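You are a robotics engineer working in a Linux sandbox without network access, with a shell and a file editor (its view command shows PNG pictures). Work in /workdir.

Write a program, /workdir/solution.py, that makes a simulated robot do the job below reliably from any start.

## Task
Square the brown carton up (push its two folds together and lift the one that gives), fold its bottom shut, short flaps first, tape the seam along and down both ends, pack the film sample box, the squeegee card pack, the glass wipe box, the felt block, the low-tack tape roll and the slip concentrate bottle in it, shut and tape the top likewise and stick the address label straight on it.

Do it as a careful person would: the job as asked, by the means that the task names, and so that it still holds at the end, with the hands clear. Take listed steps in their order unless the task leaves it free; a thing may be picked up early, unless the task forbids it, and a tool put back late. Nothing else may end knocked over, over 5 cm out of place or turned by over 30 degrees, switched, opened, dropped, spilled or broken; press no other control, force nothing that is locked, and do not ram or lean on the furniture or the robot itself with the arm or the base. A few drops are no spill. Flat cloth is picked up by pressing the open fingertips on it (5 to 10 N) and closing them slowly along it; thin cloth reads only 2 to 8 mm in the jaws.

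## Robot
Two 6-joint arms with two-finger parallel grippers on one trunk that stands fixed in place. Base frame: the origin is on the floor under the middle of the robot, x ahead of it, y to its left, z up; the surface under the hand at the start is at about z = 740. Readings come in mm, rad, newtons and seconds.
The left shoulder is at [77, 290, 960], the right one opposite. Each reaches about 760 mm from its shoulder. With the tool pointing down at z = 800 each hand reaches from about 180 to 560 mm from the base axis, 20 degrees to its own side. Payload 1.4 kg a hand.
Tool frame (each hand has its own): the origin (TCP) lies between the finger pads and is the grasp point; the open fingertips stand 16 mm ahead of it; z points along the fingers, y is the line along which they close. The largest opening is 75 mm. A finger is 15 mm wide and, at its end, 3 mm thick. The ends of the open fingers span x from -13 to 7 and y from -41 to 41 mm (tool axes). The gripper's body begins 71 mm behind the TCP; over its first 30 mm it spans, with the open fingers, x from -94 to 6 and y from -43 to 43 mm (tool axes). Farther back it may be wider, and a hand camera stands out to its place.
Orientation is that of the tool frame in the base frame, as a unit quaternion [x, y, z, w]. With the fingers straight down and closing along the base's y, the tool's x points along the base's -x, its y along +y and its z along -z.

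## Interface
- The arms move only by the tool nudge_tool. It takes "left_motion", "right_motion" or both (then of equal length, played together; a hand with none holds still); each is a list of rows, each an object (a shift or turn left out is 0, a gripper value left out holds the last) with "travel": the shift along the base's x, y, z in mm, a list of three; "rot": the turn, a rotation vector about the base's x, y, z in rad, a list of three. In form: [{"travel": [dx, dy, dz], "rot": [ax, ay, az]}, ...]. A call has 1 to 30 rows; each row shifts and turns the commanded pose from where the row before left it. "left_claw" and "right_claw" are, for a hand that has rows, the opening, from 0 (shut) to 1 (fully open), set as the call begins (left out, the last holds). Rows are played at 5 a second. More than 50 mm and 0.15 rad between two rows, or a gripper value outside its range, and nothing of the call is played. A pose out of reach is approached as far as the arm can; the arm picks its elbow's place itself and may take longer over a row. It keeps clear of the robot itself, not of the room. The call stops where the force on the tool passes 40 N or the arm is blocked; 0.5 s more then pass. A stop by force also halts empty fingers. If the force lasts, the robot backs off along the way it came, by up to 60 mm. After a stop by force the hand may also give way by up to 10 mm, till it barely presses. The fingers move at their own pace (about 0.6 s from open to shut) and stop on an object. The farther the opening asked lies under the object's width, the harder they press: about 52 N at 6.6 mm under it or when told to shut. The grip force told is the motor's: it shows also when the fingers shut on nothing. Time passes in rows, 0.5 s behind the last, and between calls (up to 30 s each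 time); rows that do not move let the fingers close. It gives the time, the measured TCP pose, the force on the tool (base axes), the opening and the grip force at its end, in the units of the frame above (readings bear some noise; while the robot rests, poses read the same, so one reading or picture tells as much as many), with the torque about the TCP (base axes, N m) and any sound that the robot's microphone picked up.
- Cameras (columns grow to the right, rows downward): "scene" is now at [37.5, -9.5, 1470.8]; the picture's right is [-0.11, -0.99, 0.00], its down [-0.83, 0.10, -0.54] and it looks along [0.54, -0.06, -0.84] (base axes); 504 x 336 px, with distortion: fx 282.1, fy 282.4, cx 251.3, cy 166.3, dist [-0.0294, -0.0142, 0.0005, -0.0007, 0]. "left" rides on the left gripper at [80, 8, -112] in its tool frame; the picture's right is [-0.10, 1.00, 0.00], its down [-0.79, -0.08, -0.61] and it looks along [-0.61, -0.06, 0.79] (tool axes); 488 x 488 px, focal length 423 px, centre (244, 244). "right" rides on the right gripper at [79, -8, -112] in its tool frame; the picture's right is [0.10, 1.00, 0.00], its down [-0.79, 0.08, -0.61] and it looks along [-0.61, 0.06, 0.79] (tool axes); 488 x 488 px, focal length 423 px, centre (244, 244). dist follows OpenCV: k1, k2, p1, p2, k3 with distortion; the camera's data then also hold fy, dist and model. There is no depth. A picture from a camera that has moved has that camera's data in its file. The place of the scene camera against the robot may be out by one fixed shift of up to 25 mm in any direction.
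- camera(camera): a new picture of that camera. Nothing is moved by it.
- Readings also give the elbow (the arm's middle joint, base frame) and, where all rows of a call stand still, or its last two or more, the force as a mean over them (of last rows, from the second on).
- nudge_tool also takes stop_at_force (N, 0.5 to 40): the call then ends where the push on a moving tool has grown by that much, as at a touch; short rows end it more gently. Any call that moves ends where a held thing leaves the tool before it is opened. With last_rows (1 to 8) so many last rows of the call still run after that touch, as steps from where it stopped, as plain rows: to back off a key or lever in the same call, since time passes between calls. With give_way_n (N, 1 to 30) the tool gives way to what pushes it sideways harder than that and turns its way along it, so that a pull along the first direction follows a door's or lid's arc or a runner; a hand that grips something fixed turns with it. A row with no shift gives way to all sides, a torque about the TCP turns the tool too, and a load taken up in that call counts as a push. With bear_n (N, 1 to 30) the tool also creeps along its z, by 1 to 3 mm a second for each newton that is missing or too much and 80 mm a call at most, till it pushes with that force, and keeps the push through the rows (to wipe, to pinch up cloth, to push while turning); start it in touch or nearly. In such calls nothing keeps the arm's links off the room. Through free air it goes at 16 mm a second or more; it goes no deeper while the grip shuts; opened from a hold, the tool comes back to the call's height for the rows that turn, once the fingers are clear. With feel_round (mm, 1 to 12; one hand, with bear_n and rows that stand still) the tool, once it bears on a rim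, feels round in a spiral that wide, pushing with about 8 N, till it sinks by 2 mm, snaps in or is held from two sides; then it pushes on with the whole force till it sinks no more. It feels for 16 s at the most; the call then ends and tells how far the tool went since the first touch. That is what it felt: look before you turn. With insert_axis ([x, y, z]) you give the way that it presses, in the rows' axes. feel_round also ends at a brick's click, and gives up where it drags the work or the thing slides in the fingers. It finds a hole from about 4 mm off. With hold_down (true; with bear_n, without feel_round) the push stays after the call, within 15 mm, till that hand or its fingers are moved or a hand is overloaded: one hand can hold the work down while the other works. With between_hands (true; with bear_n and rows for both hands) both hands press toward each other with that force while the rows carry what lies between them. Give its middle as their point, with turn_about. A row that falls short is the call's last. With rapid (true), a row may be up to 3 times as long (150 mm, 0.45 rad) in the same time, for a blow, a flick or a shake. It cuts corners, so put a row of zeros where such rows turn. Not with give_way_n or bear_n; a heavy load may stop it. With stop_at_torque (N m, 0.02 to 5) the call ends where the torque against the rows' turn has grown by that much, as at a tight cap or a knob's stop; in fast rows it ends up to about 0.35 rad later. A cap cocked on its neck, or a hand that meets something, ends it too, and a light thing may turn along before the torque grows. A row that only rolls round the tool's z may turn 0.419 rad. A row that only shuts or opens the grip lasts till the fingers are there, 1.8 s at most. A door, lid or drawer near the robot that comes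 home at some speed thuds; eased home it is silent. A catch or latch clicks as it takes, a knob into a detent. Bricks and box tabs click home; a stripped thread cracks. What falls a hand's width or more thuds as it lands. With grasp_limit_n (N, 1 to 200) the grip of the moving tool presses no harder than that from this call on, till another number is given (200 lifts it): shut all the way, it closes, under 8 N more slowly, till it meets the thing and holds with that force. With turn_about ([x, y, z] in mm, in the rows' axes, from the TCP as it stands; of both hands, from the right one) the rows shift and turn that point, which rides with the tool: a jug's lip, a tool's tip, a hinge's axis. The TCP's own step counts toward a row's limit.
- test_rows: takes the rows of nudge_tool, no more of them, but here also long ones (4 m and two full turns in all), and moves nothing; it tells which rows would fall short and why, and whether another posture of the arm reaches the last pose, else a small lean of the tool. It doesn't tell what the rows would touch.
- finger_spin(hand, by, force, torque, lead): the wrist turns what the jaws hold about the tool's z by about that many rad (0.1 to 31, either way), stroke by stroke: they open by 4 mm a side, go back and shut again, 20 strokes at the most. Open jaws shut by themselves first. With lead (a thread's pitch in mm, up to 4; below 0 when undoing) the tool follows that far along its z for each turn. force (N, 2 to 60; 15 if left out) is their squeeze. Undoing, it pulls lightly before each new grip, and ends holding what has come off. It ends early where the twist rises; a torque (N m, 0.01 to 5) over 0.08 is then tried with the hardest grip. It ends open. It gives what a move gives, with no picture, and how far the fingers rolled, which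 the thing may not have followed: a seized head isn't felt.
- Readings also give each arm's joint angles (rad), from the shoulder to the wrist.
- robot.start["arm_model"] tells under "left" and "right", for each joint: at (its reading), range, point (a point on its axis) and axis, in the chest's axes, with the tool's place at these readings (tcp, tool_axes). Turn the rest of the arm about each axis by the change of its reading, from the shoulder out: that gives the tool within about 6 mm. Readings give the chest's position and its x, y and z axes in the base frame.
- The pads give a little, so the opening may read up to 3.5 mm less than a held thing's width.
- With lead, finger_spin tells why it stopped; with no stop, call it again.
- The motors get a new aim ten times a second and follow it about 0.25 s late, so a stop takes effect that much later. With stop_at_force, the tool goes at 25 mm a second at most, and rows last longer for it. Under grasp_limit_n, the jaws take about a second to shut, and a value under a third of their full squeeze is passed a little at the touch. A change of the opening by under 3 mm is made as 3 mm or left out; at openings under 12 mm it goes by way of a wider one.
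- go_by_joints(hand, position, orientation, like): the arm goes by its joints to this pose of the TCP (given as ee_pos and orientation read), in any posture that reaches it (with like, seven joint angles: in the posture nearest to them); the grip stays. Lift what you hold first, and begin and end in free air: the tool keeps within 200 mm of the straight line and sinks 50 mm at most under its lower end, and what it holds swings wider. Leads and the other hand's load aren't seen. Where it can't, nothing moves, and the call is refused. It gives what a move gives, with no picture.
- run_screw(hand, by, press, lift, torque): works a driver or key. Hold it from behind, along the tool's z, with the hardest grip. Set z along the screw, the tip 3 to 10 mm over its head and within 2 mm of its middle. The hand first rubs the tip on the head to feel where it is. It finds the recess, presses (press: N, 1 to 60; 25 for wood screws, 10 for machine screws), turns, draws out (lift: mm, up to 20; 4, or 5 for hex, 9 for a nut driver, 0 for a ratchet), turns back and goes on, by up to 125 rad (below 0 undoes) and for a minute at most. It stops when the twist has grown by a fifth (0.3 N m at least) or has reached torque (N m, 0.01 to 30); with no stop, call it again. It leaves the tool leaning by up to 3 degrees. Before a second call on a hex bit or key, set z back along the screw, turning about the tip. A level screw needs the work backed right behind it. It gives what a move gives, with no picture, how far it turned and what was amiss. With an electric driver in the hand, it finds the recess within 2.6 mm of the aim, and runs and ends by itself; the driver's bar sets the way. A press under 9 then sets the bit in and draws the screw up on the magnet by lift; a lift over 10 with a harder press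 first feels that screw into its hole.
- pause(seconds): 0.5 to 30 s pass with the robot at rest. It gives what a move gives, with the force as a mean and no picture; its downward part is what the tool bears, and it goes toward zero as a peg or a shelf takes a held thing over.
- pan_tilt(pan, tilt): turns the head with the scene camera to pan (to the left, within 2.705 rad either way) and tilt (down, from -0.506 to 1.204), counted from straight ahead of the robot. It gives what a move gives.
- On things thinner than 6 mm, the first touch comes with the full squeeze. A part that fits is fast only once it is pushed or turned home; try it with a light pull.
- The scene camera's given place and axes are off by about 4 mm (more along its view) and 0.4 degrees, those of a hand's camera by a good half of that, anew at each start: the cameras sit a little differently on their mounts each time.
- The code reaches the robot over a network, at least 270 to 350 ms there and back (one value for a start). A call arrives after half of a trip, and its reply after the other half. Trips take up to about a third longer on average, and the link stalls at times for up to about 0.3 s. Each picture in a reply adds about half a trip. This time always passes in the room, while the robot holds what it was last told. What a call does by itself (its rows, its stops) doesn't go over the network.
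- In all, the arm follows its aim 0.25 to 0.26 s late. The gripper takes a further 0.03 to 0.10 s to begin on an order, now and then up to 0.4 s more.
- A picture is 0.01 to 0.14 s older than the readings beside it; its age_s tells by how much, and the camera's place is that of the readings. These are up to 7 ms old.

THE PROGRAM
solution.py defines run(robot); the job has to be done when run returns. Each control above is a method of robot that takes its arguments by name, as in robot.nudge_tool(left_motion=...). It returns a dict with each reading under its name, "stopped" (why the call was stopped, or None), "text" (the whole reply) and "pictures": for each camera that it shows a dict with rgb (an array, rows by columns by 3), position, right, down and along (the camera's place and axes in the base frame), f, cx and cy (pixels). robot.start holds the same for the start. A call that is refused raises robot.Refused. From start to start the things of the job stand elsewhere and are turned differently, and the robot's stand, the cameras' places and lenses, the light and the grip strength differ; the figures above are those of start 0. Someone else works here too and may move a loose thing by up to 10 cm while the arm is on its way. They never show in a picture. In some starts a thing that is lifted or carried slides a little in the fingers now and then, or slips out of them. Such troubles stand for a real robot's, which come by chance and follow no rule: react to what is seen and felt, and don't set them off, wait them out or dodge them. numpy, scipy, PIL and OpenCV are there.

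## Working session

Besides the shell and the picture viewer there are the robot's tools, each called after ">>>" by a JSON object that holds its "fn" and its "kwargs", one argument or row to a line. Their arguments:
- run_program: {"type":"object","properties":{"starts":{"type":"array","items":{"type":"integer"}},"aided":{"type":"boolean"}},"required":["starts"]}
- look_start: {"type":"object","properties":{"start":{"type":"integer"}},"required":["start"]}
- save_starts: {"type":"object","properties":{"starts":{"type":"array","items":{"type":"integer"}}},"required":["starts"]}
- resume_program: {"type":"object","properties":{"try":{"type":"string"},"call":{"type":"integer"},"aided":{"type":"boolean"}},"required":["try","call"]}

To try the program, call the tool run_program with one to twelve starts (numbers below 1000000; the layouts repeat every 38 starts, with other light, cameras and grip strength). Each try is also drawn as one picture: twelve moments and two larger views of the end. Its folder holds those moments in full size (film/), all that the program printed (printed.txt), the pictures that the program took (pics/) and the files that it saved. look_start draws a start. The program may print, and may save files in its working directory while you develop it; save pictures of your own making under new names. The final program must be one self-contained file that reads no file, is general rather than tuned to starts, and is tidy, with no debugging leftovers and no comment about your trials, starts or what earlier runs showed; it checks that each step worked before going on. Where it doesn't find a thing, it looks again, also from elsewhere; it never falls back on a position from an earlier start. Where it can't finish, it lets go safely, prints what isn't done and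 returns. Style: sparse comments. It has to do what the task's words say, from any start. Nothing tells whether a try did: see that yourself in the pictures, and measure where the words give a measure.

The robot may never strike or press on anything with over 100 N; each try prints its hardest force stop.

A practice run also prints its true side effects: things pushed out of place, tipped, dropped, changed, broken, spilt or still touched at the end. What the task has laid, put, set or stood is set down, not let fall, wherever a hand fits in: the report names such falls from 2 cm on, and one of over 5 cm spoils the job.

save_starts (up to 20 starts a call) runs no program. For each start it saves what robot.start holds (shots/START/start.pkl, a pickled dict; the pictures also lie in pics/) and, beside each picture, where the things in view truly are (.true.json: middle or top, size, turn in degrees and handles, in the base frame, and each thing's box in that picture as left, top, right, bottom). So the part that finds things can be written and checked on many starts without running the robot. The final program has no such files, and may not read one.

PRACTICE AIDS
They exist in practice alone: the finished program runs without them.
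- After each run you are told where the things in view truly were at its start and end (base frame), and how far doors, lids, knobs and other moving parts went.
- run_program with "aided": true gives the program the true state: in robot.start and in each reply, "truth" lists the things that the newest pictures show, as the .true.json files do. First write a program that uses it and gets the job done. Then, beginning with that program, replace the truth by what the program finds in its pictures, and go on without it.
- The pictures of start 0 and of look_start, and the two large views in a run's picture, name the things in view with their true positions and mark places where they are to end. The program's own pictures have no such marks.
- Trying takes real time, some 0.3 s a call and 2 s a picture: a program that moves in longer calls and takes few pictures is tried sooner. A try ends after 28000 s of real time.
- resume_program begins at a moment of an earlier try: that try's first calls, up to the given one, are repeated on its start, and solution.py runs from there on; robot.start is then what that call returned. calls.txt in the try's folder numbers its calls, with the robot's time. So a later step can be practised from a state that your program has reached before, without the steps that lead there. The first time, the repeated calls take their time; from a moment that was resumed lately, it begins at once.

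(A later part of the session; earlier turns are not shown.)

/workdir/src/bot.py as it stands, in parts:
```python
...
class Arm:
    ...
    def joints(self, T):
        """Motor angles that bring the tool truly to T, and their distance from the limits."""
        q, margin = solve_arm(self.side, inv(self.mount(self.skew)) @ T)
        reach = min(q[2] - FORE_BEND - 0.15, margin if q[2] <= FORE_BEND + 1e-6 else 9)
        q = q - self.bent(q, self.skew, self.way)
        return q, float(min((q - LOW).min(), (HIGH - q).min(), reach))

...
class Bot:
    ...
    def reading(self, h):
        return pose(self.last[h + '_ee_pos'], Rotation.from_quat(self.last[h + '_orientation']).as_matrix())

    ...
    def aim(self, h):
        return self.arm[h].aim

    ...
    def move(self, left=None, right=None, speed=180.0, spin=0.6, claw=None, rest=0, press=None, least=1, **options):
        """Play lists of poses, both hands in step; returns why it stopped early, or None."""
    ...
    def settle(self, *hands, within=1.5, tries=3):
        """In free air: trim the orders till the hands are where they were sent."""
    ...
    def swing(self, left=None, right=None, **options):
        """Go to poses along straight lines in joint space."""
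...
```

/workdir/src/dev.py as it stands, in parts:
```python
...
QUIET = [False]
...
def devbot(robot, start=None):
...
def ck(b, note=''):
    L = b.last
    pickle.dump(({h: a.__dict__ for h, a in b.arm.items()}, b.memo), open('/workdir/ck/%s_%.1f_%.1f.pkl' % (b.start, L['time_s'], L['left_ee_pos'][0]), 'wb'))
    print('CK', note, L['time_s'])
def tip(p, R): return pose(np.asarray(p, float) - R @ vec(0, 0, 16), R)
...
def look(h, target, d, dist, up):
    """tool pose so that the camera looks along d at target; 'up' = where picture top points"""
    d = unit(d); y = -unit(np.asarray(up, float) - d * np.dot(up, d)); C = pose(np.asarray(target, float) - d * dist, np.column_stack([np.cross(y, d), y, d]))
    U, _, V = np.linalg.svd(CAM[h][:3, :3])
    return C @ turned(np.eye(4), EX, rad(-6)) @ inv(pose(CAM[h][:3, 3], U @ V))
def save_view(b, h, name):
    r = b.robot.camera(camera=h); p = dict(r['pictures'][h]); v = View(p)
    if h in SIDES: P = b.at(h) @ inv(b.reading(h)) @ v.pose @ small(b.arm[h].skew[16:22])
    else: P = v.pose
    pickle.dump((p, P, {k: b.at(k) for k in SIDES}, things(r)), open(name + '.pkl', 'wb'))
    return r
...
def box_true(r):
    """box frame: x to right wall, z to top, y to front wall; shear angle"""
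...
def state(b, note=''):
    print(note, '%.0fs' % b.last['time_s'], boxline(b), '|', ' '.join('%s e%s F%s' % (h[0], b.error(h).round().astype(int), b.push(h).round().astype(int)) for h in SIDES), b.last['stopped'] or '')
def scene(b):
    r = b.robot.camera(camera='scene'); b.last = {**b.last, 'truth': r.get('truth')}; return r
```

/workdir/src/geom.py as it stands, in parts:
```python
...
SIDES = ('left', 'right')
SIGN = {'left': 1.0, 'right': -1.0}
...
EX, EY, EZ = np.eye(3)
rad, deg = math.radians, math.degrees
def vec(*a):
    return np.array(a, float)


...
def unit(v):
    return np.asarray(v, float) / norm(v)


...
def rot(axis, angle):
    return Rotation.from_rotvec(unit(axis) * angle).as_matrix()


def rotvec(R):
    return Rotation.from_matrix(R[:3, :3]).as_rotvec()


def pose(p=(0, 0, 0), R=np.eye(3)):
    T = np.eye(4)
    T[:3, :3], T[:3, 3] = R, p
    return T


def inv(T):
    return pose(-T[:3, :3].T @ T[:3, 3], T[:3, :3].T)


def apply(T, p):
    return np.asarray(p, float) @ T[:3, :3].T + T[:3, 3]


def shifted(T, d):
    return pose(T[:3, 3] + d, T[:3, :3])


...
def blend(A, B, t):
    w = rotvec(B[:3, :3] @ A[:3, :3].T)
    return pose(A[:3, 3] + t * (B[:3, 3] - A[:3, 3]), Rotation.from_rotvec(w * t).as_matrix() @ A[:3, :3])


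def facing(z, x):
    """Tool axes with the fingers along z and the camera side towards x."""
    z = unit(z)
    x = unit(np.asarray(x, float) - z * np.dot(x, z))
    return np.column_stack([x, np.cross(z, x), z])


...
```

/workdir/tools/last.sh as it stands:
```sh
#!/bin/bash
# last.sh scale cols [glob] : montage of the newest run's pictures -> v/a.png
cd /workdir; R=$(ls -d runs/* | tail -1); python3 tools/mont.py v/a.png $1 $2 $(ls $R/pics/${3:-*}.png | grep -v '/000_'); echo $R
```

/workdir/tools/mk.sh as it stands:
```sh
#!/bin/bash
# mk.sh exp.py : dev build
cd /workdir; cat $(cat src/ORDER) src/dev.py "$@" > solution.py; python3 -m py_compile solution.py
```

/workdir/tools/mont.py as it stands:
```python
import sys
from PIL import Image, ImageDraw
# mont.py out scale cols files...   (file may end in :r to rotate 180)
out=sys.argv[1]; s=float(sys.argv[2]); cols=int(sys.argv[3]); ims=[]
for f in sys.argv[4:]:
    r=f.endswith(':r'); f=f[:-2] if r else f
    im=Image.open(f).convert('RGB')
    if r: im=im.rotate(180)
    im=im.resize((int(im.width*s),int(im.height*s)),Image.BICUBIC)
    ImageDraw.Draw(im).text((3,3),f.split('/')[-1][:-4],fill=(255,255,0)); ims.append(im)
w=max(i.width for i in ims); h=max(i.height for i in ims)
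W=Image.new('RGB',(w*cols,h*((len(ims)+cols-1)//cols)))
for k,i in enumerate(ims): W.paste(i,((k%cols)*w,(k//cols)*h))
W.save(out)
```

>>> {"fn": "resume_program", "kwargs": {
  "try": "runs/011_start15",
  "call": 37,
  "aided": true
}}

```text
start 15: the program ran to its end; ended at 95 s after 22 calls; force stops 0; side effects: none; picture: runs/017_start15/film.png
truly, at the start (base frame, mm): brown carton middle [445.0, 35.0, 742.0], turned -90.0 degrees; film sample box middle [599.0, 401.0, 758.0], turned -113.0 degrees; brown carton inside top [400.0, 35.0, 818.0], turned -90.0 degrees; squeegee card pack middle [481.0, 327.0, 749.0], turned 11.0 degrees; glass wipe box middle [629.0, 127.0, 754.0], turned 49.0 degrees; felt block middle [365.0, 252.0, 752.0], turned 155.0 degrees; low-tack tape roll middle [314.0, 398.0, 749.0], turned 112.0 degrees; slip concentrate bottle middle [697.0, 279.0, 775.0], turned -142.0 degrees; brown carton left bottom flap middle [360.0, 70.0, 748.0], turned to 0.0 degrees (shut 90.0, open 0.0); brown carton back bottom flap middle [356.0, -115.0, 751.0], turned to 0.0 degrees (shut 90.0, open 0.0); brown carton front bottom flap middle [356.0, 35.0, 742.0], turned to 0.0 degrees (shut 90.0, open 0.0); brown carton left wall middle [445.0, 70.0, 748.0], turned to 2.0 degrees (shut 90.0, open 0.0); brown carton back wall middle [445.0, -115.0, 751.0], turned to 178.0 degrees (shut 90.0, open 0.0); brown carton left top flap middle [530.0, 70.0, 748.0], turned to 0.0 degrees (shut 90.0, open 0.0); brown carton front top flap middle [534.0, 35.0, 742.0], turned to 0.0 degrees (shut 90.0, open 0.0); brown carton back top flap middle [534.0, -115.0, 751.0], turned to 0.0 degrees (shut 90.0, open 0.0)
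truly, at the end (base frame, mm): brown carton middle [466.0, 138.0, 742.0], turned -93.0 degrees; film sample box middle [599.0, 401.0, 758.0], turned -113.0 degrees; brown carton inside top [421.0, 141.0, 818.0], turned -93.0 degrees; squeegee card pack middle [481.0, 327.0, 749.0], turned 11.0 degrees; glass wipe box middle [636.0, 127.0, 754.0], turned 54.0 degrees; felt block middle [364.0, 272.0, 752.0], turned 177.0 degrees; low-tack tape roll middle [314.0, 398.0, 749.0], turned 112.0 degrees; slip concentrate bottle middle [697.0, 279.0, 775.0], turned -142.0 degrees; address label middle [630.0, -285.0, 815.0], turned -90.0 degrees; brown carton back wall middle [461.0, 39.0, 858.0], turned to 131.5 degrees (shut 90.0, open 0.0); brown carton back bottom flap middle [372.0, 44.0, 859.0], turned to -0.9 degrees (shut 90.0, open 0.0); brown carton left wall middle [469.0, 200.0, 801.0], turned to 48.5 degrees (shut 90.0, open 0.0); brown carton left bottom flap middle [384.0, 204.0, 801.0], turned to 0.0 degrees (shut 90.0, open 0.0); brown carton back top flap middle [549.0, 35.0, 859.0], turned to -1.0 degrees (shut 90.0, open 0.0); brown carton left top flap middle [554.0, 196.0, 801.0], turned to -0.2 degrees (shut 90.0, open 0.0); brown carton front bottom flap middle [377.0, 143.0, 742.0], turned to 0.8 degrees (shut 90.0, open 0.0)
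truly, parts that move: brown carton left bottom flap turns from 90 (shut) to 0 (open) degrees: 0 at the start, 0 to 0 on the way, 0 at the end; brown carton back bottom flap turns from 90 (shut) to 0 (open) degrees: 0 at the start, -1 to 0 on the way, -0.9 at the end; brown carton front bottom flap turns from 90 (shut) to 0 (open) degrees: 0 at the start, 0 to 0.8 on the way, 0.8 at the end; brown carton left wall turns from 90 (shut) to 0 (open) degrees: 2 at the start, 2 to 84 on the way, 48.5 at the end; brown carton back wall turns from 90 (shut) to 0 (open) degrees: 178 at the start, 96 to 178 on the way, 131.5 at the end; brown carton left top flap turns from 90 (shut) to 0 (open) degrees: 0 at the start, -0.2 to 1.3 on the way, -0.2 at the end; brown carton front top flap turns from 90 (shut) to 0 (open) degrees: 0 at the start, 0 to 1.1 on the way, 1.1 at the end; brown carton back top flap turns from 90 (shut) to 0 (open) degrees: 0 at the start, -1.1 to 0 on the way, -1 at the end
start 59s box [448 -29 818] yaw-92 z1.00 -0.03 0.00 sh84 Bb0 Lb0 Rb0 Bt-1 Lt1 Rt0 | l e[9 1 1] F[0 0 1] r e[ 8  6 -1] F[0 0 0] 
  !! margin right -0.03 [0.58, 0.91, 0.74, 1.56, 2.03, 0.58]
[(array([ 0.1,  0.2,  2.4, -0.3,  0.6, -1.4]), 0.6020593328058004), (array([-0.1,  0.1,  2.5, -0.3,  0.6, -1.6]), 0.4642564683798738)]
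near 72s box [448   2 797] yaw-91 z1.00 -0.02 0.00 sh44 Bb0 Fb0 Lb0 Rb0 Lt1 Rt0 | l e[1 0 0] F[1 0 0] r e[-1  0 -3] F[2 0 1] 
touch 74s box [455   4 792] yaw-91 z1.00 -0.02 -0.00 sh40 Bb0 Fb0 Lb0 Rb0 Lt1 Rt0 | l e[10 11 -1] F[-1  4  1] r e[  3 -15  -6] F[-3 -7  4] 
press 76s box [456  12 793] yaw-97 z0.99 -0.12 -0.03 sh40 Bb-1 Lb0 Rb3 Lt0 Rt0 | l e[17  1 15] F[ 2 10  2] r e[-5  0 -5] F[  0 -11   1] 
up 79s box [451  33 811] yaw-100 z0.98 -0.18 -0.00 sh63 Bb0 Lb0 Rb1 Bt-1 Rt0 | l e[-14 -33  18] F[ 1  0 -1] r e[-23  33   5] F[ 3  1 -2] 
0.33 81s box [451  33 811] yaw-100 z0.98 -0.18 -0.00 sh63 Bb0 Lb0 Rb1 Bt-1 Rt0 | l e[-11 -35  21] F[ 1 -1 -1] r e[-19  34  14] F[0 0 0] 
0.66 84s box [451  33 811] yaw-100 z0.98 -0.18 -0.00 sh63 Bb0 Lb0 Rb1 Bt-1 Rt0 | l e[ -5 -33  20] F[0 0 0] r e[-11  33  18] F[0 0 0] 
  !! margin left -0.26 [0.19, 1.09, 0.83, 1.79, 0.47, -1.28]
  !! margin right -0.19 [0.07, 0.96, 1.1, 1.72, 0.52, -1.42]
1 86s box [455  40 807] yaw-93 z1.00 -0.06 0.00 sh58 Bb0 Rb1 Bt-1 Lt0 Rt0 | l e[ 39 -41  -3] F[-1  1  1] r e[33 37  0] F[ 0 -1  1] 
  !! margin left -0.26 [0.19, 1.09, 0.83, 1.79, 0.47, -1.28]
  !! margin right -0.19 [0.07, 0.96, 1.1, 1.72, 0.52, -1.42]
down 88s box [448  52 795] yaw-96 z0.99 -0.11 -0.00 sh43 Bb0 Fb0 Lb0 Rb1 Bt-1 Ft1 Lt0 Rt0 | l e[ 25 -39   2] F[1 0 0] r e[19 35  5] F[1 0 1] 
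  !! margin left -0.17 [0.19, 1.12, 0.89, 1.7, 0.47, -1.28]
  !! margin right -0.11 [0.06, 1.0, 1.14, 1.64, 0.52, -1.42]
eased 90s box [450  57 786] yaw-96 z1.00 -0.10 0.00 sh35 Bb0 Fb0 Lb0 Rb1 Bt-1 Ft1 Lt0 Rt0 | l e[ 30 -12 -11] F[ 1 -1  1] r e[ 15   7 -14] F[1 1 0] 
  !! margin left -0.27 [0.13, 1.13, 0.87, 1.81, 0.52, -1.39]
  !! margin right -0.2 [-0.0, 1.01, 1.12, 1.74, 0.58, -1.52]
free 92s box [463  74 783] yaw-93 z1.00 -0.06 -0.00 sh31 Bb0 Fb0 Lb0 Bt-1 Ft1 Lt0 | l e[ 49 -10 -24] F[ 0 -1  1] r e[ 31   3 -27] F[0 0 0] 
  !! margin left -0.27 [0.13, 1.13, 0.87, 1.81, 0.53, -1.39]
  !! margin right -0.21 [-0.0, 1.01, 1.12, 1.74, 0.58, -1.52]
CK  94.3
 94s box [463  89 800] yaw-93 z1.00 -0.05 0.00 sh48 Bb0 Fb0 Lb0 Rb1 Bt-1 Lt0 | l e[3 0 1] F[0 0 0] r e[ 7  4 -7] F[ 1  2 -2]
```

```bash
cd /workdir; tools/last.sh 1 3 '*scene'
```

```text
runs/017_start15
```

View /workdir/v/a.png

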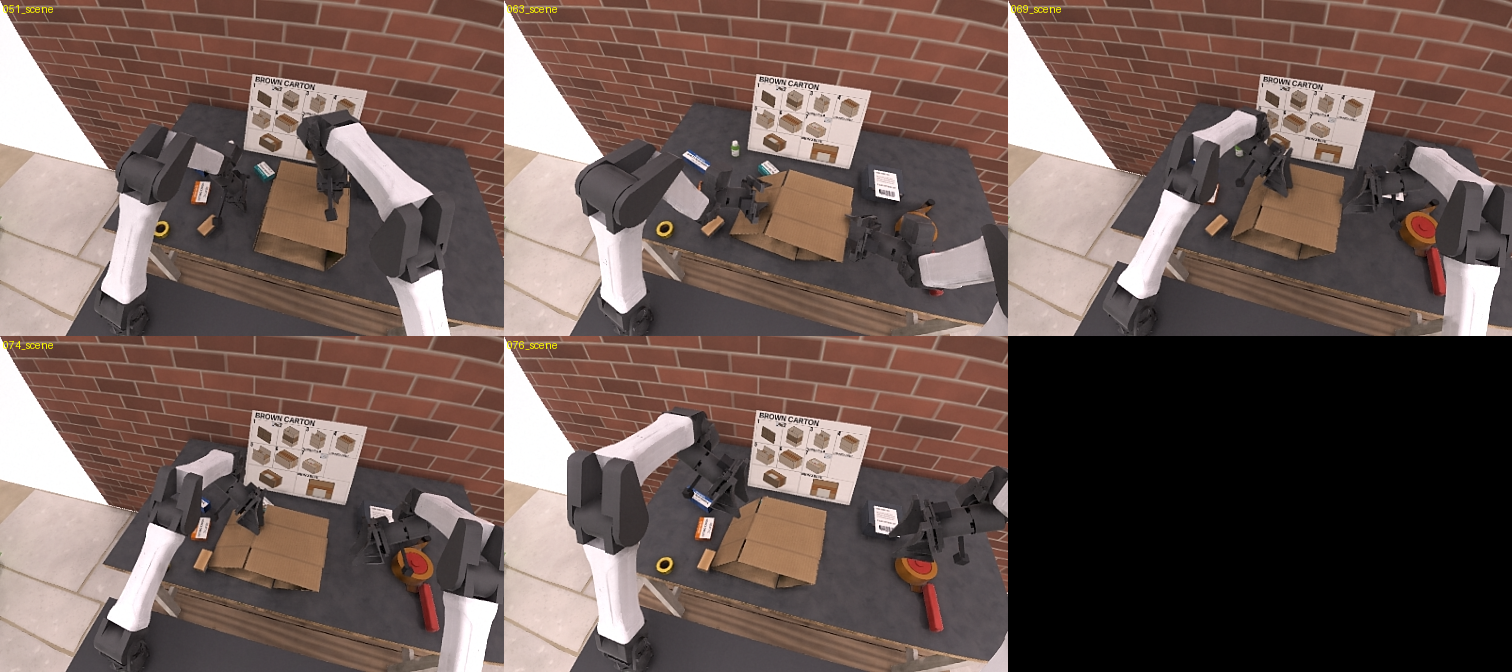

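```bash
cd /workdir; cat > exp/t1.py <<'E'
def clasp(c,u,a,beta,gap):
    f=np.cross(u,EZ); d=f*math.sin(a)+EZ*math.cos(a)
    return {h:tip(c+SIGN[h]*u*(113.5+gap),facing(-SIGN[h]*u*math.cos(beta)+d*math.sin(beta),SIGN[h]*u)) for h in SIDES}
def run(robot):
    b=devbot(robot,15); QUIET[0]=True
    r=scene(b); B,th=box_true(r); state(b,'start')
    u=-B[:3,0]; c=B[:3,3]+12*EZ; be=rad(33); a0=118
    b.move(left=shifted(b.aim('left'),(0,40,10)),right=shifted(b.aim('right'),(-20,-60,30)))
    b.move(left=shifted(b.aim('left'),(0,0,140)),right=shifted(b.aim('right'),(-60,-150,0)))
    P=clasp(c+60*EZ,u,rad(a0),be,70)
    b.swing(**P,claw={h:60 for h in SIDES})
    b.move(**clasp(c,u,rad(a0),be,20)); b.settle(*SIDES); state(b,'near')
    b.move(**clasp(c,u,rad(a0),be,1),speed=25); state(b,'touch')
    b.move(press={h:-SIGN[h]*u*10 for h in SIDES},least=5); scene(b); state(b,'press')
    goal=vec(370,-30,740+126); off=vec(12,0,0)
    b.move(**clasp(c+70*EZ,u,rad(a0),be,1),speed=60); state(b,'up')
    for t in (0.33,0.66,1):
        ps=[clasp(p0,u,rad(a0+90*tt),be,1) for tt in np.linspace(t-0.33,t,5)[1:] for p0 in [c+70*EZ+(goal+off+25*EZ-c-70*EZ)*tt]]
        b.move(**{h:[p[h] for p in ps] for h in SIDES},speed=80,spin=0.4); state(b,t)
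    scene(b)
    b.move(**clasp(goal+off-3*EZ,u,rad(a0+90),be,1),speed=30); state(b,'down')
    b.move(press={h:(0,0,0) for h in SIDES},least=5); state(b,'eased')
    b.move(**clasp(goal+off,u,rad(a0+90),be,30),speed=40); scene(b); state(b,'free')
    b.move(**clasp(goal+off+vec(0,0,120),u,rad(180),be,90)); ck(b); scene(b); state(b)
E
tools/mk.sh exp/t1.py
```

```text
(no output)
```

>>> {"fn": "resume_program", "kwargs": {
  "try": "runs/011_start15",
  "call": 37,
  "aided": true
}}

```text
start 15: the program ran to its end; ended at 95 s after 22 calls; force stops 0; side effects: none; picture: runs/018_start15/film.png
truly, at the start (base frame, mm): brown carton middle [445.0, 35.0, 742.0], turned -90.0 degrees; film sample box middle [599.0, 401.0, 758.0], turned -113.0 degrees; brown carton inside top [400.0, 35.0, 818.0], turned -90.0 degrees; squeegee card pack middle [481.0, 327.0, 749.0], turned 11.0 degrees; glass wipe box middle [629.0, 127.0, 754.0], turned 49.0 degrees; felt block middle [365.0, 252.0, 752.0], turned 155.0 degrees; low-tack tape roll middle [314.0, 398.0, 749.0], turned 112.0 degrees; slip concentrate bottle middle [697.0, 279.0, 775.0], turned -142.0 degrees; brown carton left bottom flap middle [360.0, 70.0, 748.0], turned to 0.0 degrees (shut 90.0, open 0.0); brown carton back bottom flap middle [356.0, -115.0, 751.0], turned to 0.0 degrees (shut 90.0, open 0.0); brown carton front bottom flap middle [356.0, 35.0, 742.0], turned to 0.0 degrees (shut 90.0, open 0.0); brown carton left wall middle [445.0, 70.0, 748.0], turned to 2.0 degrees (shut 90.0, open 0.0); brown carton back wall middle [445.0, -115.0, 751.0], turned to 178.0 degrees (shut 90.0, open 0.0); brown carton left top flap middle [530.0, 70.0, 748.0], turned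 to 0.0 degrees (shut 90.0, open 0.0); brown carton front top flap middle [534.0, 35.0, 742.0], turned to 0.0 degrees (shut 90.0, open 0.0); brown carton back top flap middle [534.0, -115.0, 751.0], turned to 0.0 degrees (shut 90.0, open 0.0)
truly, at the end (base frame, mm): brown carton middle [415.0, 137.0, 742.0], turned -87.0 degrees; film sample box middle [599.0, 401.0, 758.0], turned -113.0 degrees; squeegee card pack middle [481.0, 327.0, 749.0], turned 11.0 degrees; glass wipe box middle [629.0, 127.0, 754.0], turned 49.0 degrees; felt block middle [363.0, 269.0, 752.0], turned 175.0 degrees; low-tack tape roll middle [314.0, 398.0, 749.0], turned 112.0 degrees; slip concentrate bottle middle [697.0, 279.0, 775.0], turned -142.0 degrees; address label middle [630.0, -285.0, 815.0], turned -90.0 degrees; brown carton left wall middle [412.0, 204.0, 805.0], turned to 53.3 degrees (shut 90.0, open 0.0); brown carton back wall middle [420.0, 48.0, 866.0], turned to 126.7 degrees (shut 90.0, open 0.0); brown carton left bottom flap middle [327.0, 199.0, 805.0], turned to 0.0 degrees (shut 90.0, open 0.0); brown carton back bottom flap middle [332.0, 43.0, 866.0], turned to 0.0 degrees (shut 90.0, open 0.0); brown carton left top flap middle [496.0, 208.0, 805.0], turned to 1.3 degrees (shut 90.0, open 0.0); brown carton back top flap middle [509.0, 53.0, 866.0], turned to -0.6 degrees (shut 90.0, open 0.0); brown carton front bottom flap middle [327.0, 132.0, 742.0], turned to 0.9 degrees (shut 90.0, open 0.0); brown carton front top flap middle [504.0, 142.0, 742.0], turned to 0.7 degrees (shut 90.0, open 0.0)
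truly, parts that move: brown carton left bottom flap turns from 90 (shut) to 0 (open) degrees: 0 at the start, 0 to 0 on the way, 0 at the end; brown carton back bottom flap turns from 90 (shut) to 0 (open) degrees: 0 at the start, 0 to 0 on the way, 0 at the end; brown carton front bottom flap turns from 90 (shut) to 0 (open) degrees: 0 at the start, 0 to 1 on the way, 0.9 at the end; brown carton left wall turns from 90 (shut) to 0 (open) degrees: 2 at the start, 2 to 89.6 on the way, 53.3 at the end; brown carton back wall turns from 90 (shut) to 0 (open) degrees: 178 at the start, 90.4 to 178 on the way, 126.7 at the end; brown carton left top flap turns from 90 (shut) to 0 (open) degrees: 0 at the start, 0 to 1.3 on the way, 1.3 at the end; brown carton front top flap turns from 90 (shut) to 0 (open) degrees: 0 at the start, 0 to 0.7 on the way, 0.7 at the end; brown carton back top flap turns from 90 (shut) to 0 (open) degrees: 0 at the start, -1.1 to 0 on the way, -0.6 at the end
start 59s box [448 -29 818] yaw-92 z1.00 -0.03 0.00 sh84 Bb0 Lb0 Rb0 Bt-1 Lt1 Rt0 | l e[9 1 1] F[0 0 1] r e[ 8  6 -1] F[0 0 0] 
  !! margin right -0.03 [0.58, 0.91, 0.74, 1.56, 2.03, 0.58]
near 73s box [448 -29 818] yaw-92 z1.00 -0.03 0.00 sh84 Bb0 Lb0 Rb0 Bt-1 Lt1 Rt0 | l e[ 0  1 -3] F[ 2 -2 -1] r e[-1  2 -2] F[ 5  3 -1] 
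touch 75s box [449 -27 819] yaw-92 z1.00 -0.03 0.00 sh85 Bb0 Fb0 Lb0 Rb0 Lt1 Rt0 | l e[-3  4 -3] F[-1  2  1] r e[-2 -4 -2] F[ 0 -1  0] 
press 77s box [448 -27 819] yaw-92 z1.00 -0.03 -0.00 sh90 Bb0 Fb0 Lb0 Rb0 Lt1 Rt0 | l e[-4  2 -3] F[1 9 0] r e[-2 -1 -3] F[ 2 -9 -1] 
up 79s box [446 -27 886] yaw-91 z1.00 -0.02 -0.02 sh89 Bb0 Lb0 Rb0 Lt1 Rt0 | l e[-8  2 -7] F[ 0 10  0] r e[-4 -1 -5] F[ 2 -9 -1] 
   >> [81.5] heard: thud
0.33 82s box [430 -10 873] yaw-83 z0.99 0.13 0.00 sh50 Bb0 Lb0 Rb0 Bt0 Rt0 | l e[-19 -29  19] F[0 1 1] r e[-17  27  14] F[ 1 -1 -1] 
0.66 84s box [416  30 814] yaw-86 z1.00 0.08 -0.00 sh69 Bb0 Lb0 Rb0 Bt0 Lt1 Rt0 | l e[-14 -29  21] F[0 0 0] r e[-12  30  19] F[ 0  0 -1] 
1 87s box [416  30 814] yaw-86 z1.00 0.08 -0.00 sh69 Bb0 Lb0 Rb0 Bt0 Lt1 Rt0 | l e[ -6 -28  20] F[0 1 0] r e[-1 28 19] F[ 1  1 -1] 
down 89s box [417  32 810] yaw-86 z1.00 0.07 -0.00 sh63 Bb0 Fb1 Lb0 Rb0 Bt0 Lt1 Rt0 | l e[ -4 -33  31] F[1 0 2] r e[ 1 27 27] F[ 0 -2  2] 
eased 91s box [419  70 798] yaw-86 z1.00 0.06 -0.00 sh46 Bb0 Fb0 Lb0 Rb0 Bt0 Ft0 Lt1 | l e[-1 -6 10] F[ 1 -1  2] r e[-3  3  2] F[ 1  2 -1] 
free 92s box [418  85 798] yaw-87 z1.00 0.05 0.00 sh46 Bb0 Fb0 Lb0 Bt0 Lt1 | l e[-3 -1  7] F[1 0 1] r e[-3  1  3] F[ 0  1 -1] 
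CK  94.8
 95s box [418  92 804] yaw-87 z1.00 0.06 0.00 sh53 Bb0 Fb0 Lb0 Bt0 Ft0 Lt1 | l e[-4  0  0] F[0 0 0] r e[-3  2  2] F[ 0  1 -2]
```

```bash
cd /workdir; tools/last.sh 1 3 '*scene'
```

```text
runs/018_start15
```

View /workdir/v/a.png

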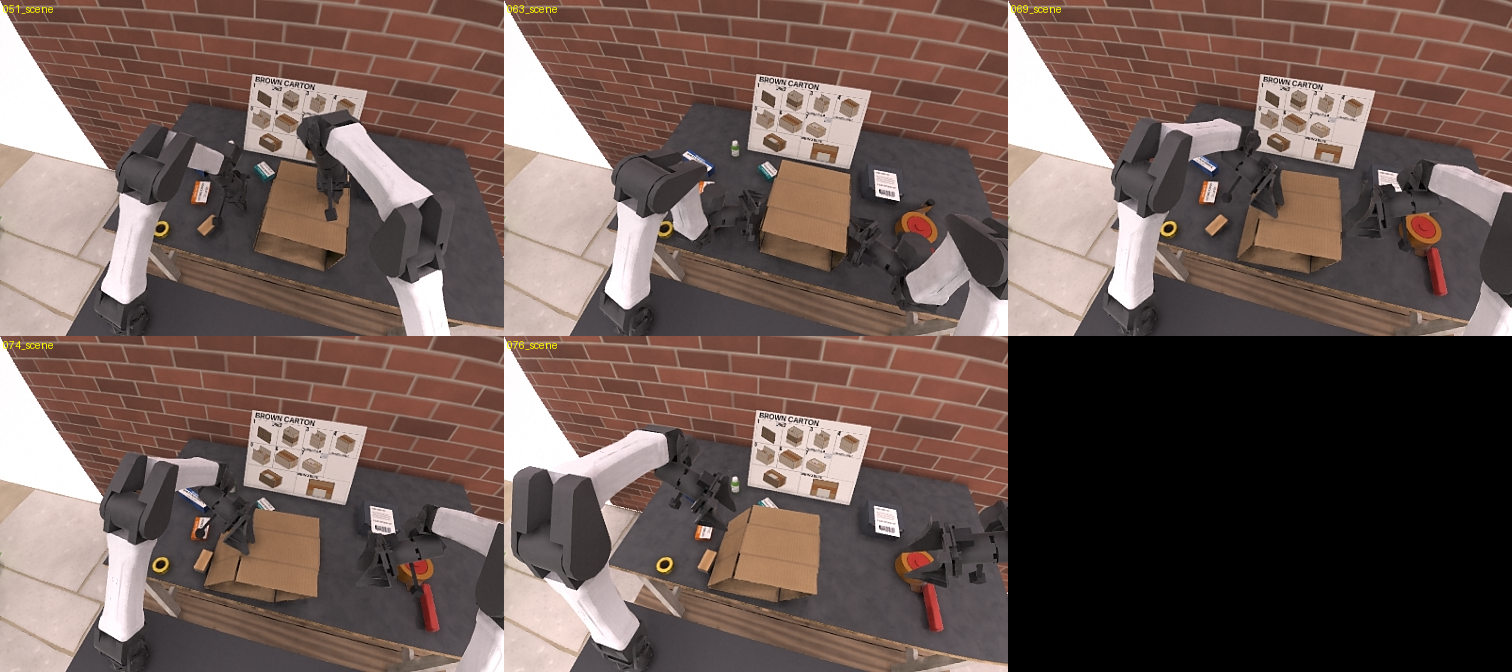

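```bash
cd /workdir; cat > exp/t2.py <<'E'
def run(robot):
    b=devbot(robot,15); QUIET[0]=True
    r=scene(b); B,th=box_true(r); state(b,'start')
    D=facing(-EZ,-EX)
    b.move(left=shifted(b.aim('left'),(0,40,10)),right=shifted(b.aim('right'),(-20,-60,30)))
    b.move(left=shifted(b.aim('left'),(0,0,200)),right=shifted(b.aim('right'),(-60,-200,30)))
    be=rad(32); z=vec(math.sin(be),0,math.cos(be))
    N=pose((150*math.cos(th)/2-15,-76.4,-100),facing(z,-EX))
    b.swing(left=B@N@pose((0,0,-60)),claw={'left':40}); b.settle('left'); state(b,'near')
    b.move(left=B@N,speed=50); b.move(claw={'left':0},rest=4); scene(b); state(b,'pinch')
    b.arm['left'].load=(1.0,apply(inv(N),(0,0,0)))
    goal=pose((385,-30,866),np.column_stack([-EY,-EX,-EZ]))
    up=shifted(B,(0,0,50)); path=[shifted(blend(up,shifted(goal,(0,0,25)),t),(0,0,25*math.sin(math.pi*t))) for t in np.linspace(0,1,9)]
    b.move(left=up@N,speed=60); state(b,'up')
    b.move(left=[p@N for p in path[:5]],speed=100,spin=0.4); state(b,'half')
    b.move(left=[p@N for p in path[5:]],speed=100,spin=0.4); scene(b); state(b,'turned')
    b.move(left=goal@N,speed=30); b.arm['left'].load=(0,np.zeros(3)); state(b,'down')
    b.move(claw={'left':30},rest=3); state(b,'open')
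    b.move(left=goal@N@pose((0,0,-70)),speed=60); ck(b,'stood'); r=scene(b); state(b,'free')
    B,th=box_true(r); u=unit(-B[:3,0]*[1,1,0]); c=B[:3,3]+47*EZ
    def P(d,hh,l=25): return {h:tip(c+SIGN[h]*u*(110-d)+hh*EZ,facing(-SIGN[h]*u*math.sin(rad(l))-EZ*math.cos(rad(l)),SIGN[h]*u)) for h in SIDES}
    b.swing(**P(-50,130),claw={h:0 for h in SIDES}); b.move(**P(-35,55)); b.settle(*SIDES); ck(b,'ready')
    for d,hh in ((-10,55),(10,50),(25,42),(38,25),(45,0)):
        b.move(**P(d,hh),speed=40); state(b,(d,hh))
    scene(b)
    b.move(**P(38,60),speed=60); state(b,'back')
    for d,hh in ((45,0),(42,-25),(34,-50)):
        b.move(**P(d,hh),speed=40); state(b,(d,hh))
    scene(b)
    b.move(**P(45,0),speed=60); b.move(**P(38,70),speed=60); state(b,'back')
    b.move(**P(45,0),speed=60); b.move(**P(34,-50),speed=60); b.last=robot.pause(seconds=15); state(b,'held')
    b.move(**P(45,0),speed=60); b.move(**P(38,70),speed=60); state(b,'back')
    b.last=robot.pause(seconds=10); state(b,'later'); ck(b,'short'); scene(b)
E
tools/mk.sh exp/t2.py
```

```text
(no output)
```

>>> {"fn": "resume_program", "kwargs": {
  "try": "runs/011_start15",
  "call": 37,
  "aided": true
}}

```text
start 15: the program ran to its end; ended at 153 s after 41 calls; force stops 0; side effects: none; picture: runs/019_start15/film.png
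truly, at the start (base frame, mm): brown carton middle [445.0, 35.0, 742.0], turned -90.0 degrees; film sample box middle [599.0, 401.0, 758.0], turned -113.0 degrees; brown carton inside top [400.0, 35.0, 818.0], turned -90.0 degrees; squeegee card pack middle [481.0, 327.0, 749.0], turned 11.0 degrees; glass wipe box middle [629.0, 127.0, 754.0], turned 49.0 degrees; felt block middle [365.0, 252.0, 752.0], turned 155.0 degrees; low-tack tape roll middle [314.0, 398.0, 749.0], turned 112.0 degrees; slip concentrate bottle middle [697.0, 279.0, 775.0], turned -142.0 degrees; brown carton left bottom flap middle [360.0, 70.0, 748.0], turned to 0.0 degrees (shut 90.0, open 0.0); brown carton back bottom flap middle [356.0, -115.0, 751.0], turned to 0.0 degrees (shut 90.0, open 0.0); brown carton front bottom flap middle [356.0, 35.0, 742.0], turned to 0.0 degrees (shut 90.0, open 0.0); brown carton left wall middle [445.0, 70.0, 748.0], turned to 2.0 degrees (shut 90.0, open 0.0); brown carton back wall middle [445.0, -115.0, 751.0], turned to 178.0 degrees (shut 90.0, open 0.0); brown carton left top flap middle [530.0, 70.0, 748.0], turned to 0.0 degrees (shut 90.0, open 0.0); brown carton front top flap middle [534.0, 35.0, 742.0], turned to 0.0 degrees (shut 90.0, open 0.0); brown carton back top flap middle [534.0, -115.0, 751.0], turned to 0.0 degrees (shut 90.0, open 0.0)
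truly, at the end (base frame, mm): brown carton middle [391.0, -26.0, 742.0], turned -80.0 degrees; film sample box middle [599.0, 401.0, 758.0], turned -113.0 degrees; brown carton inside top [347.0, -33.0, 818.0], turned -80.0 degrees; squeegee card pack middle [481.0, 327.0, 749.0], turned 11.0 degrees; glass wipe box middle [629.0, 127.0, 754.0], turned 49.0 degrees; felt block middle [365.0, 252.0, 752.0], turned 155.0 degrees; slip concentrate bottle middle [697.0, 279.0, 775.0], turned -142.0 degrees; address label middle [630.0, -285.0, 815.0], turned -90.0 degrees; brown carton back wall middle [412.0, -143.0, 836.0], turned to 142.8 degrees (shut 90.0, open 0.0); brown carton back bottom flap middle [324.0, -158.0, 836.0], turned to 0.0 degrees (shut 90.0, open 0.0); brown carton back top flap middle [499.0, -128.0, 837.0], turned to -1.0 degrees (shut 90.0, open 0.0); brown carton left wall middle [382.0, 25.0, 791.0], turned to 37.2 degrees (shut 90.0, open 0.0); brown carton right bottom flap middle [337.0, -209.0, 787.0], turned to -0.0 degrees (shut 90.0, open 0.0); brown carton left bottom flap middle [299.0, 10.0, 790.0], turned to 0.3 degrees (shut 90.0, open 0.0); brown carton left top flap middle [466.0, 39.0, 790.0], turned to 1.2 degrees (shut 90.0, open 0.0); brown carton front bottom flap middle [304.0, -41.0, 742.0], turned to 0.7 degrees (shut 90.0, open 0.0)
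truly, parts that move: brown carton left bottom flap turns from 90 (shut) to 0 (open) degrees: 0 at the start, 0 to 0.3 on the way, 0.3 at the end; brown carton back bottom flap turns from 90 (shut) to 0 (open) degrees: 0 at the start, 0 to 0 on the way, 0 at the end; brown carton front bottom flap turns from 90 (shut) to 0 (open) degrees: 0 at the start, 0 to 0.8 on the way, 0.7 at the end; brown carton left wall turns from 90 (shut) to 0 (open) degrees: 2 at the start, 2 to 84 on the way, 37.2 at the end; brown carton back wall turns from 90 (shut) to 0 (open) degrees: 178 at the start, 96 to 178 on the way, 142.8 at the end; brown carton left top flap turns from 90 (shut) to 0 (open) degrees: 0 at the start, 0 to 1.3 on the way, 1.2 at the end; brown carton front top flap turns from 90 (shut) to 0 (open) degrees: 0 at the start, 0 to 0 on the way, 0 at the end; brown carton back top flap turns from 90 (shut) to 0 (open) degrees: 0 at the start, -1.1 to 0 on the way, -1 at the end
 85s box [ 405 -127  803] yaw-80 z0.98 0.18 0.00 sh52 Bb0 Lb0 Rb0 Bt-1 Ft0 Lt1 Rt0 | l e[-5  0 -4] F[ 1 -2 -3] r e[0 0 3] F[ 0 -1 -2] 
open 86s box [ 405 -127  803] yaw-80 z0.98 0.18 0.00 sh52 Bb0 Lb0 Rb0 Bt-1 Ft0 Lt1 Rt0 | l e[-4  1 -6] F[ 1 -2 -2] r e[0 0 3] F[ 0 -1 -2] 
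  !! margin left -0.04 [0.53, 0.88, 0.37, 1.57, 1.1, -0.92]
CK stood 88.4
free 88s box [ 405 -127  803] yaw-80 z0.98 0.18 0.00 sh52 Bb0 Lb0 Rb0 Bt-1 Lt1 | l e[ 8 -5 -3] F[ 3 -3 -3] r e[0 0 3] F[ 0 -1 -2] 
  !! margin left -0.04 [0.53, 0.88, 0.37, 1.58, 1.1, -0.92]
  !! margin right -0.03 [-0.04, 0.43, 1.23, 1.56, 1.17, -1.81]
  !! margin right -0.03 [-0.04, 0.43, 1.23, 1.56, 1.17, -1.81]
CK ready 97.8
(-10, 55) 99s box [ 405 -126  803] yaw-80 z0.98 0.18 0.00 sh52 Bb0 Lb0 Rb0 Bt-1 Lt1 Rt0 | l e[ 2 -1  6] F[ 1 -1 -2] r e[0 0 2] F[ 0  0 -2] 
(10, 50) 101s box [ 405 -126  803] yaw-80 z0.98 0.18 0.00 sh52 Bb0 Lb0 Rb0 Bt-1 Lt1 Rt0 | l e[2 0 6] F[ 1 -1 -2] r e[0 0 2] F[ 0  0 -2] 
(25, 42) 102s box [ 405 -126  803] yaw-80 z0.98 0.18 0.00 sh52 Bb0 Lb0 Rb0 Bt-1 Lt1 Rt0 | l e[ 1 -1  7] F[ 1 -1 -2] r e[0 0 4] F[ 0  0 -1] 
(38, 25) 104s box [ 405 -126  803] yaw-80 z0.98 0.18 0.00 sh52 Bb0 Lb0 Rb0 Bt-1 Lt1 Rt0 | l e[ 1 -1  7] F[ 1 -1 -2] r e[0 1 6] F[0 0 0] 
(45, 0) 105s box [ 405 -119  797] yaw-80 z0.98 0.18 -0.00 sh46 Bb0 Lb0 Rb0 Bt-1 Lt1 Rt0 | l e[ 3 -2  6] F[ 1 -1 -2] r e[3 0 7] F[0 0 1] 
back 108s box [ 404 -112  803] yaw-80 z0.98 0.18 0.00 sh52 Bb0 Fb0 Lb0 Rb0 Bt-1 Ft0 Lt1 Rt0 | l e[ 1 -1  2] F[ 1 -1 -3] r e[-1  0  3] F[ 0  0 -1] 
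(45, 0) 110s box [ 404 -107  798] yaw-80 z0.98 0.18 0.00 sh46 Bb0 Fb0 Lb0 Rb0 Bt-1 Ft0 Lt1 Rt0 | l e[ 1 -3  7] F[ 1 -1 -2] r e[ 2 -1  7] F[0 0 1] 
(42, -25) 112s box [ 403 -100  785] yaw-80 z0.98 0.18 -0.00 sh33 Bb0 Fb0 Lb0 Rb0 Bt-1 Ft0 Lt1 Rt0 | l e[ 2 -4  6] F[ 1 -1 -2] r e[3 0 7] F[0 0 1] 
(34, -50) 114s box [ 404 -104  772] yaw-80 z0.98 0.18 0.00 sh22 Bb0 Fb0 Lb0 Rb0 Bt-1 Ft0 Lt1 Rt0 | l e[ 3 -3  5] F[ 1 -1 -2] r e[3 0 7] F[0 0 1] 
back 118s box [402 -92 794] yaw-80 z0.98 0.18 -0.00 sh42 Bb0 Lb0 Rb0 Bt-1 Lt1 Rt0 | l e[ 0 -1  2] F[ 1 -1 -3] r e[0 3 4] F[ 0  1 -1] 
held 138s box [404 -94 773] yaw-80 z0.98 0.18 -0.00 sh22 Bb0 Lb0 Rb0 Bt-1 Lt1 Rt0 | l e[ 3 -2  5] F[ 1 -1 -2] r e[3 1 5] F[0 0 0] 
back 142s box [401 -84 789] yaw-80 z0.98 0.18 -0.00 sh37 Bb0 Lb0 Rb0 Bt-1 Lt1 Rt0 | l e[1 1 3] F[ 1 -1 -3] r e[0 3 3] F[ 0  1 -1] 
later 152s box [401 -84 789] yaw-80 z0.98 0.18 -0.00 sh37 Bb0 Lb0 Rb0 Bt-1 Lt1 Rt0 | l e[1 0 5] F[ 1 -1 -2] r e[1 3 5] F[ 0  1 -1] 
CK short 152.5
```

```bash
cd /workdir; tools/last.sh 1 4 '*scene'
```

```text
runs/019_start15
```

View /workdir/v/a.png

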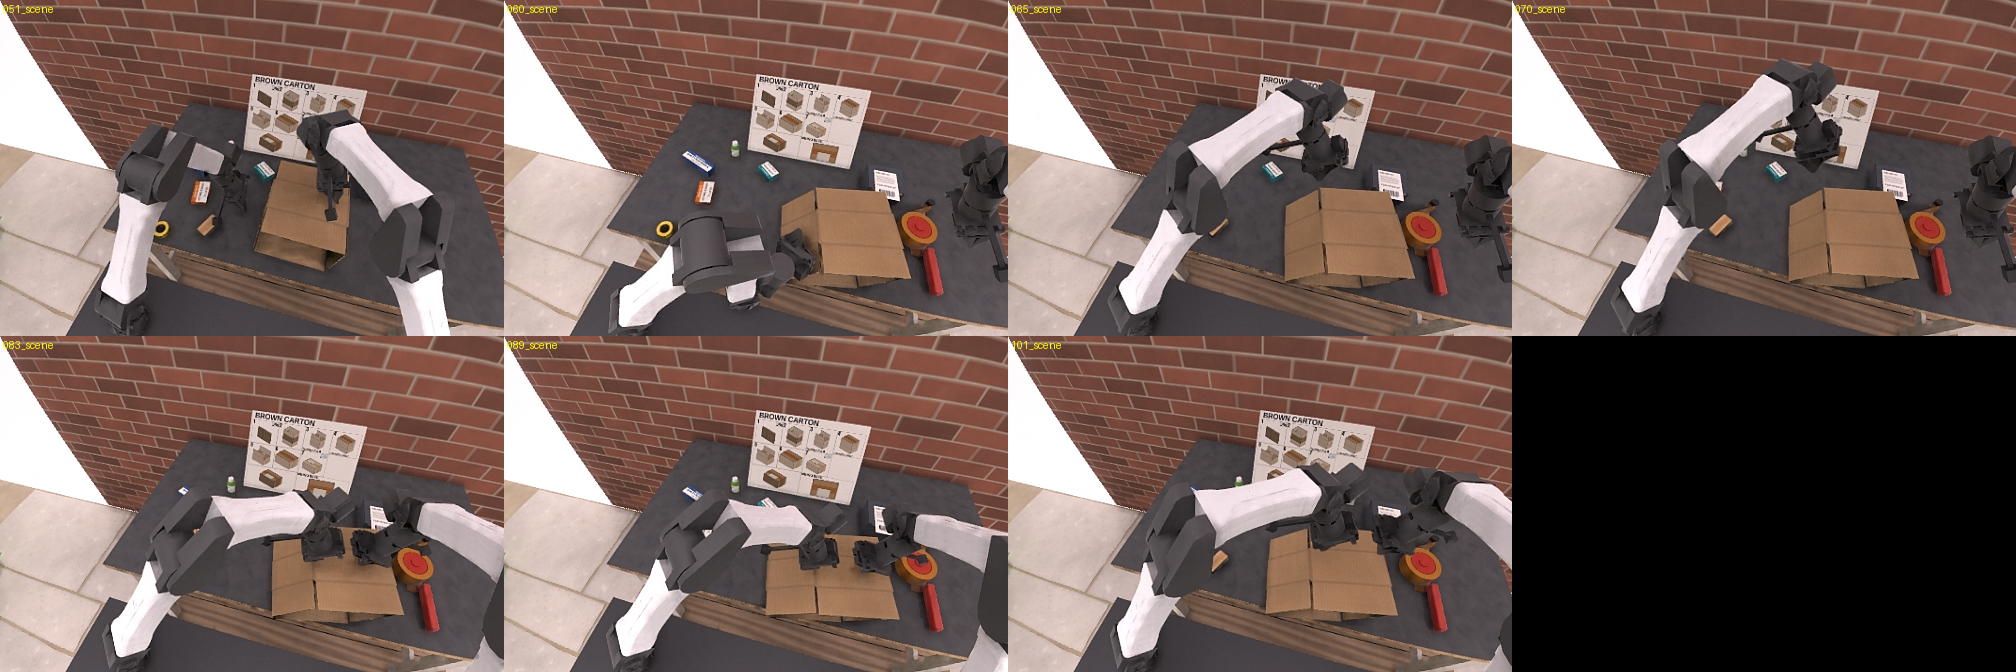

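```bash
cd /workdir
cat > exp/b1.py <<'E'
def run(robot):
    b=devbot(robot,15); QUIET[0]=True
    D=facing(-EZ,-EX)
    def best(h,t,d,dist):
        C=[look(h,t,d,dist,(math.cos(a),math.sin(a),z)) for a in np.arange(0,6.2,0.5) for z in (-2,0,2)]
        T=max(C,key=lambda T:b.arm[h].joints(T)[1]); print(T[:3,3],b.arm[h].joints(T)[1]); return T
    b.swing(right=pose((420,-250,900),facing([0.6,0,-0.8],-EX)),left=best('left',(250,-280,1050),(-0.1,-1,-0.1),520),rest=2); save_view(b,'left','v0'); save_view(b,'scene','s0')
    b.swing(left=best('left',(20,0,1000),(-0.8,-0.6,-0.15),400),rest=2); save_view(b,'left','v1')
    b.swing(left=best('left',(400,-250,960),(0,-1,-0.15),330),rest=2); save_view(b,'left','v2')
    b.swing(right=pose((420,-250,900),facing([0.6,0,-0.8],-EY)),rest=2); save_view(b,'left','v3'); save_view(b,'scene','s1')
    b.move(claw={'right':0},rest=3); save_view(b,'left','v4')
    b.swing(left=pose((200,480,1000),D),right=pose((330,-200,1000),facing(EX,-EZ)@rot(EZ,0)) if 0 else pose((480,-150,1000),facing(EX,-EZ)))
    for z in (0,-100,-180,100,200):
        for hd in (0,45,90):
            T=pose((480,-150,1000+z),facing(rot(EZ,rad(hd))@EX,-EZ))
            rows=[];P=b.reading('right'); 
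            rows=[{'travel':(T[:3,3]-P[:3,3]).tolist(),'rot':rotvec(T@inv(P)).tolist()}]+[{'travel':[-10,4,0],'rot':[0,0,0]}]*29
            r=robot.test_rows(right_motion=rows); print(z,hd,r['text'][:330].replace('\n',' '))
E
tools/mk.sh exp/b1.py
```

```text
(no output)
```

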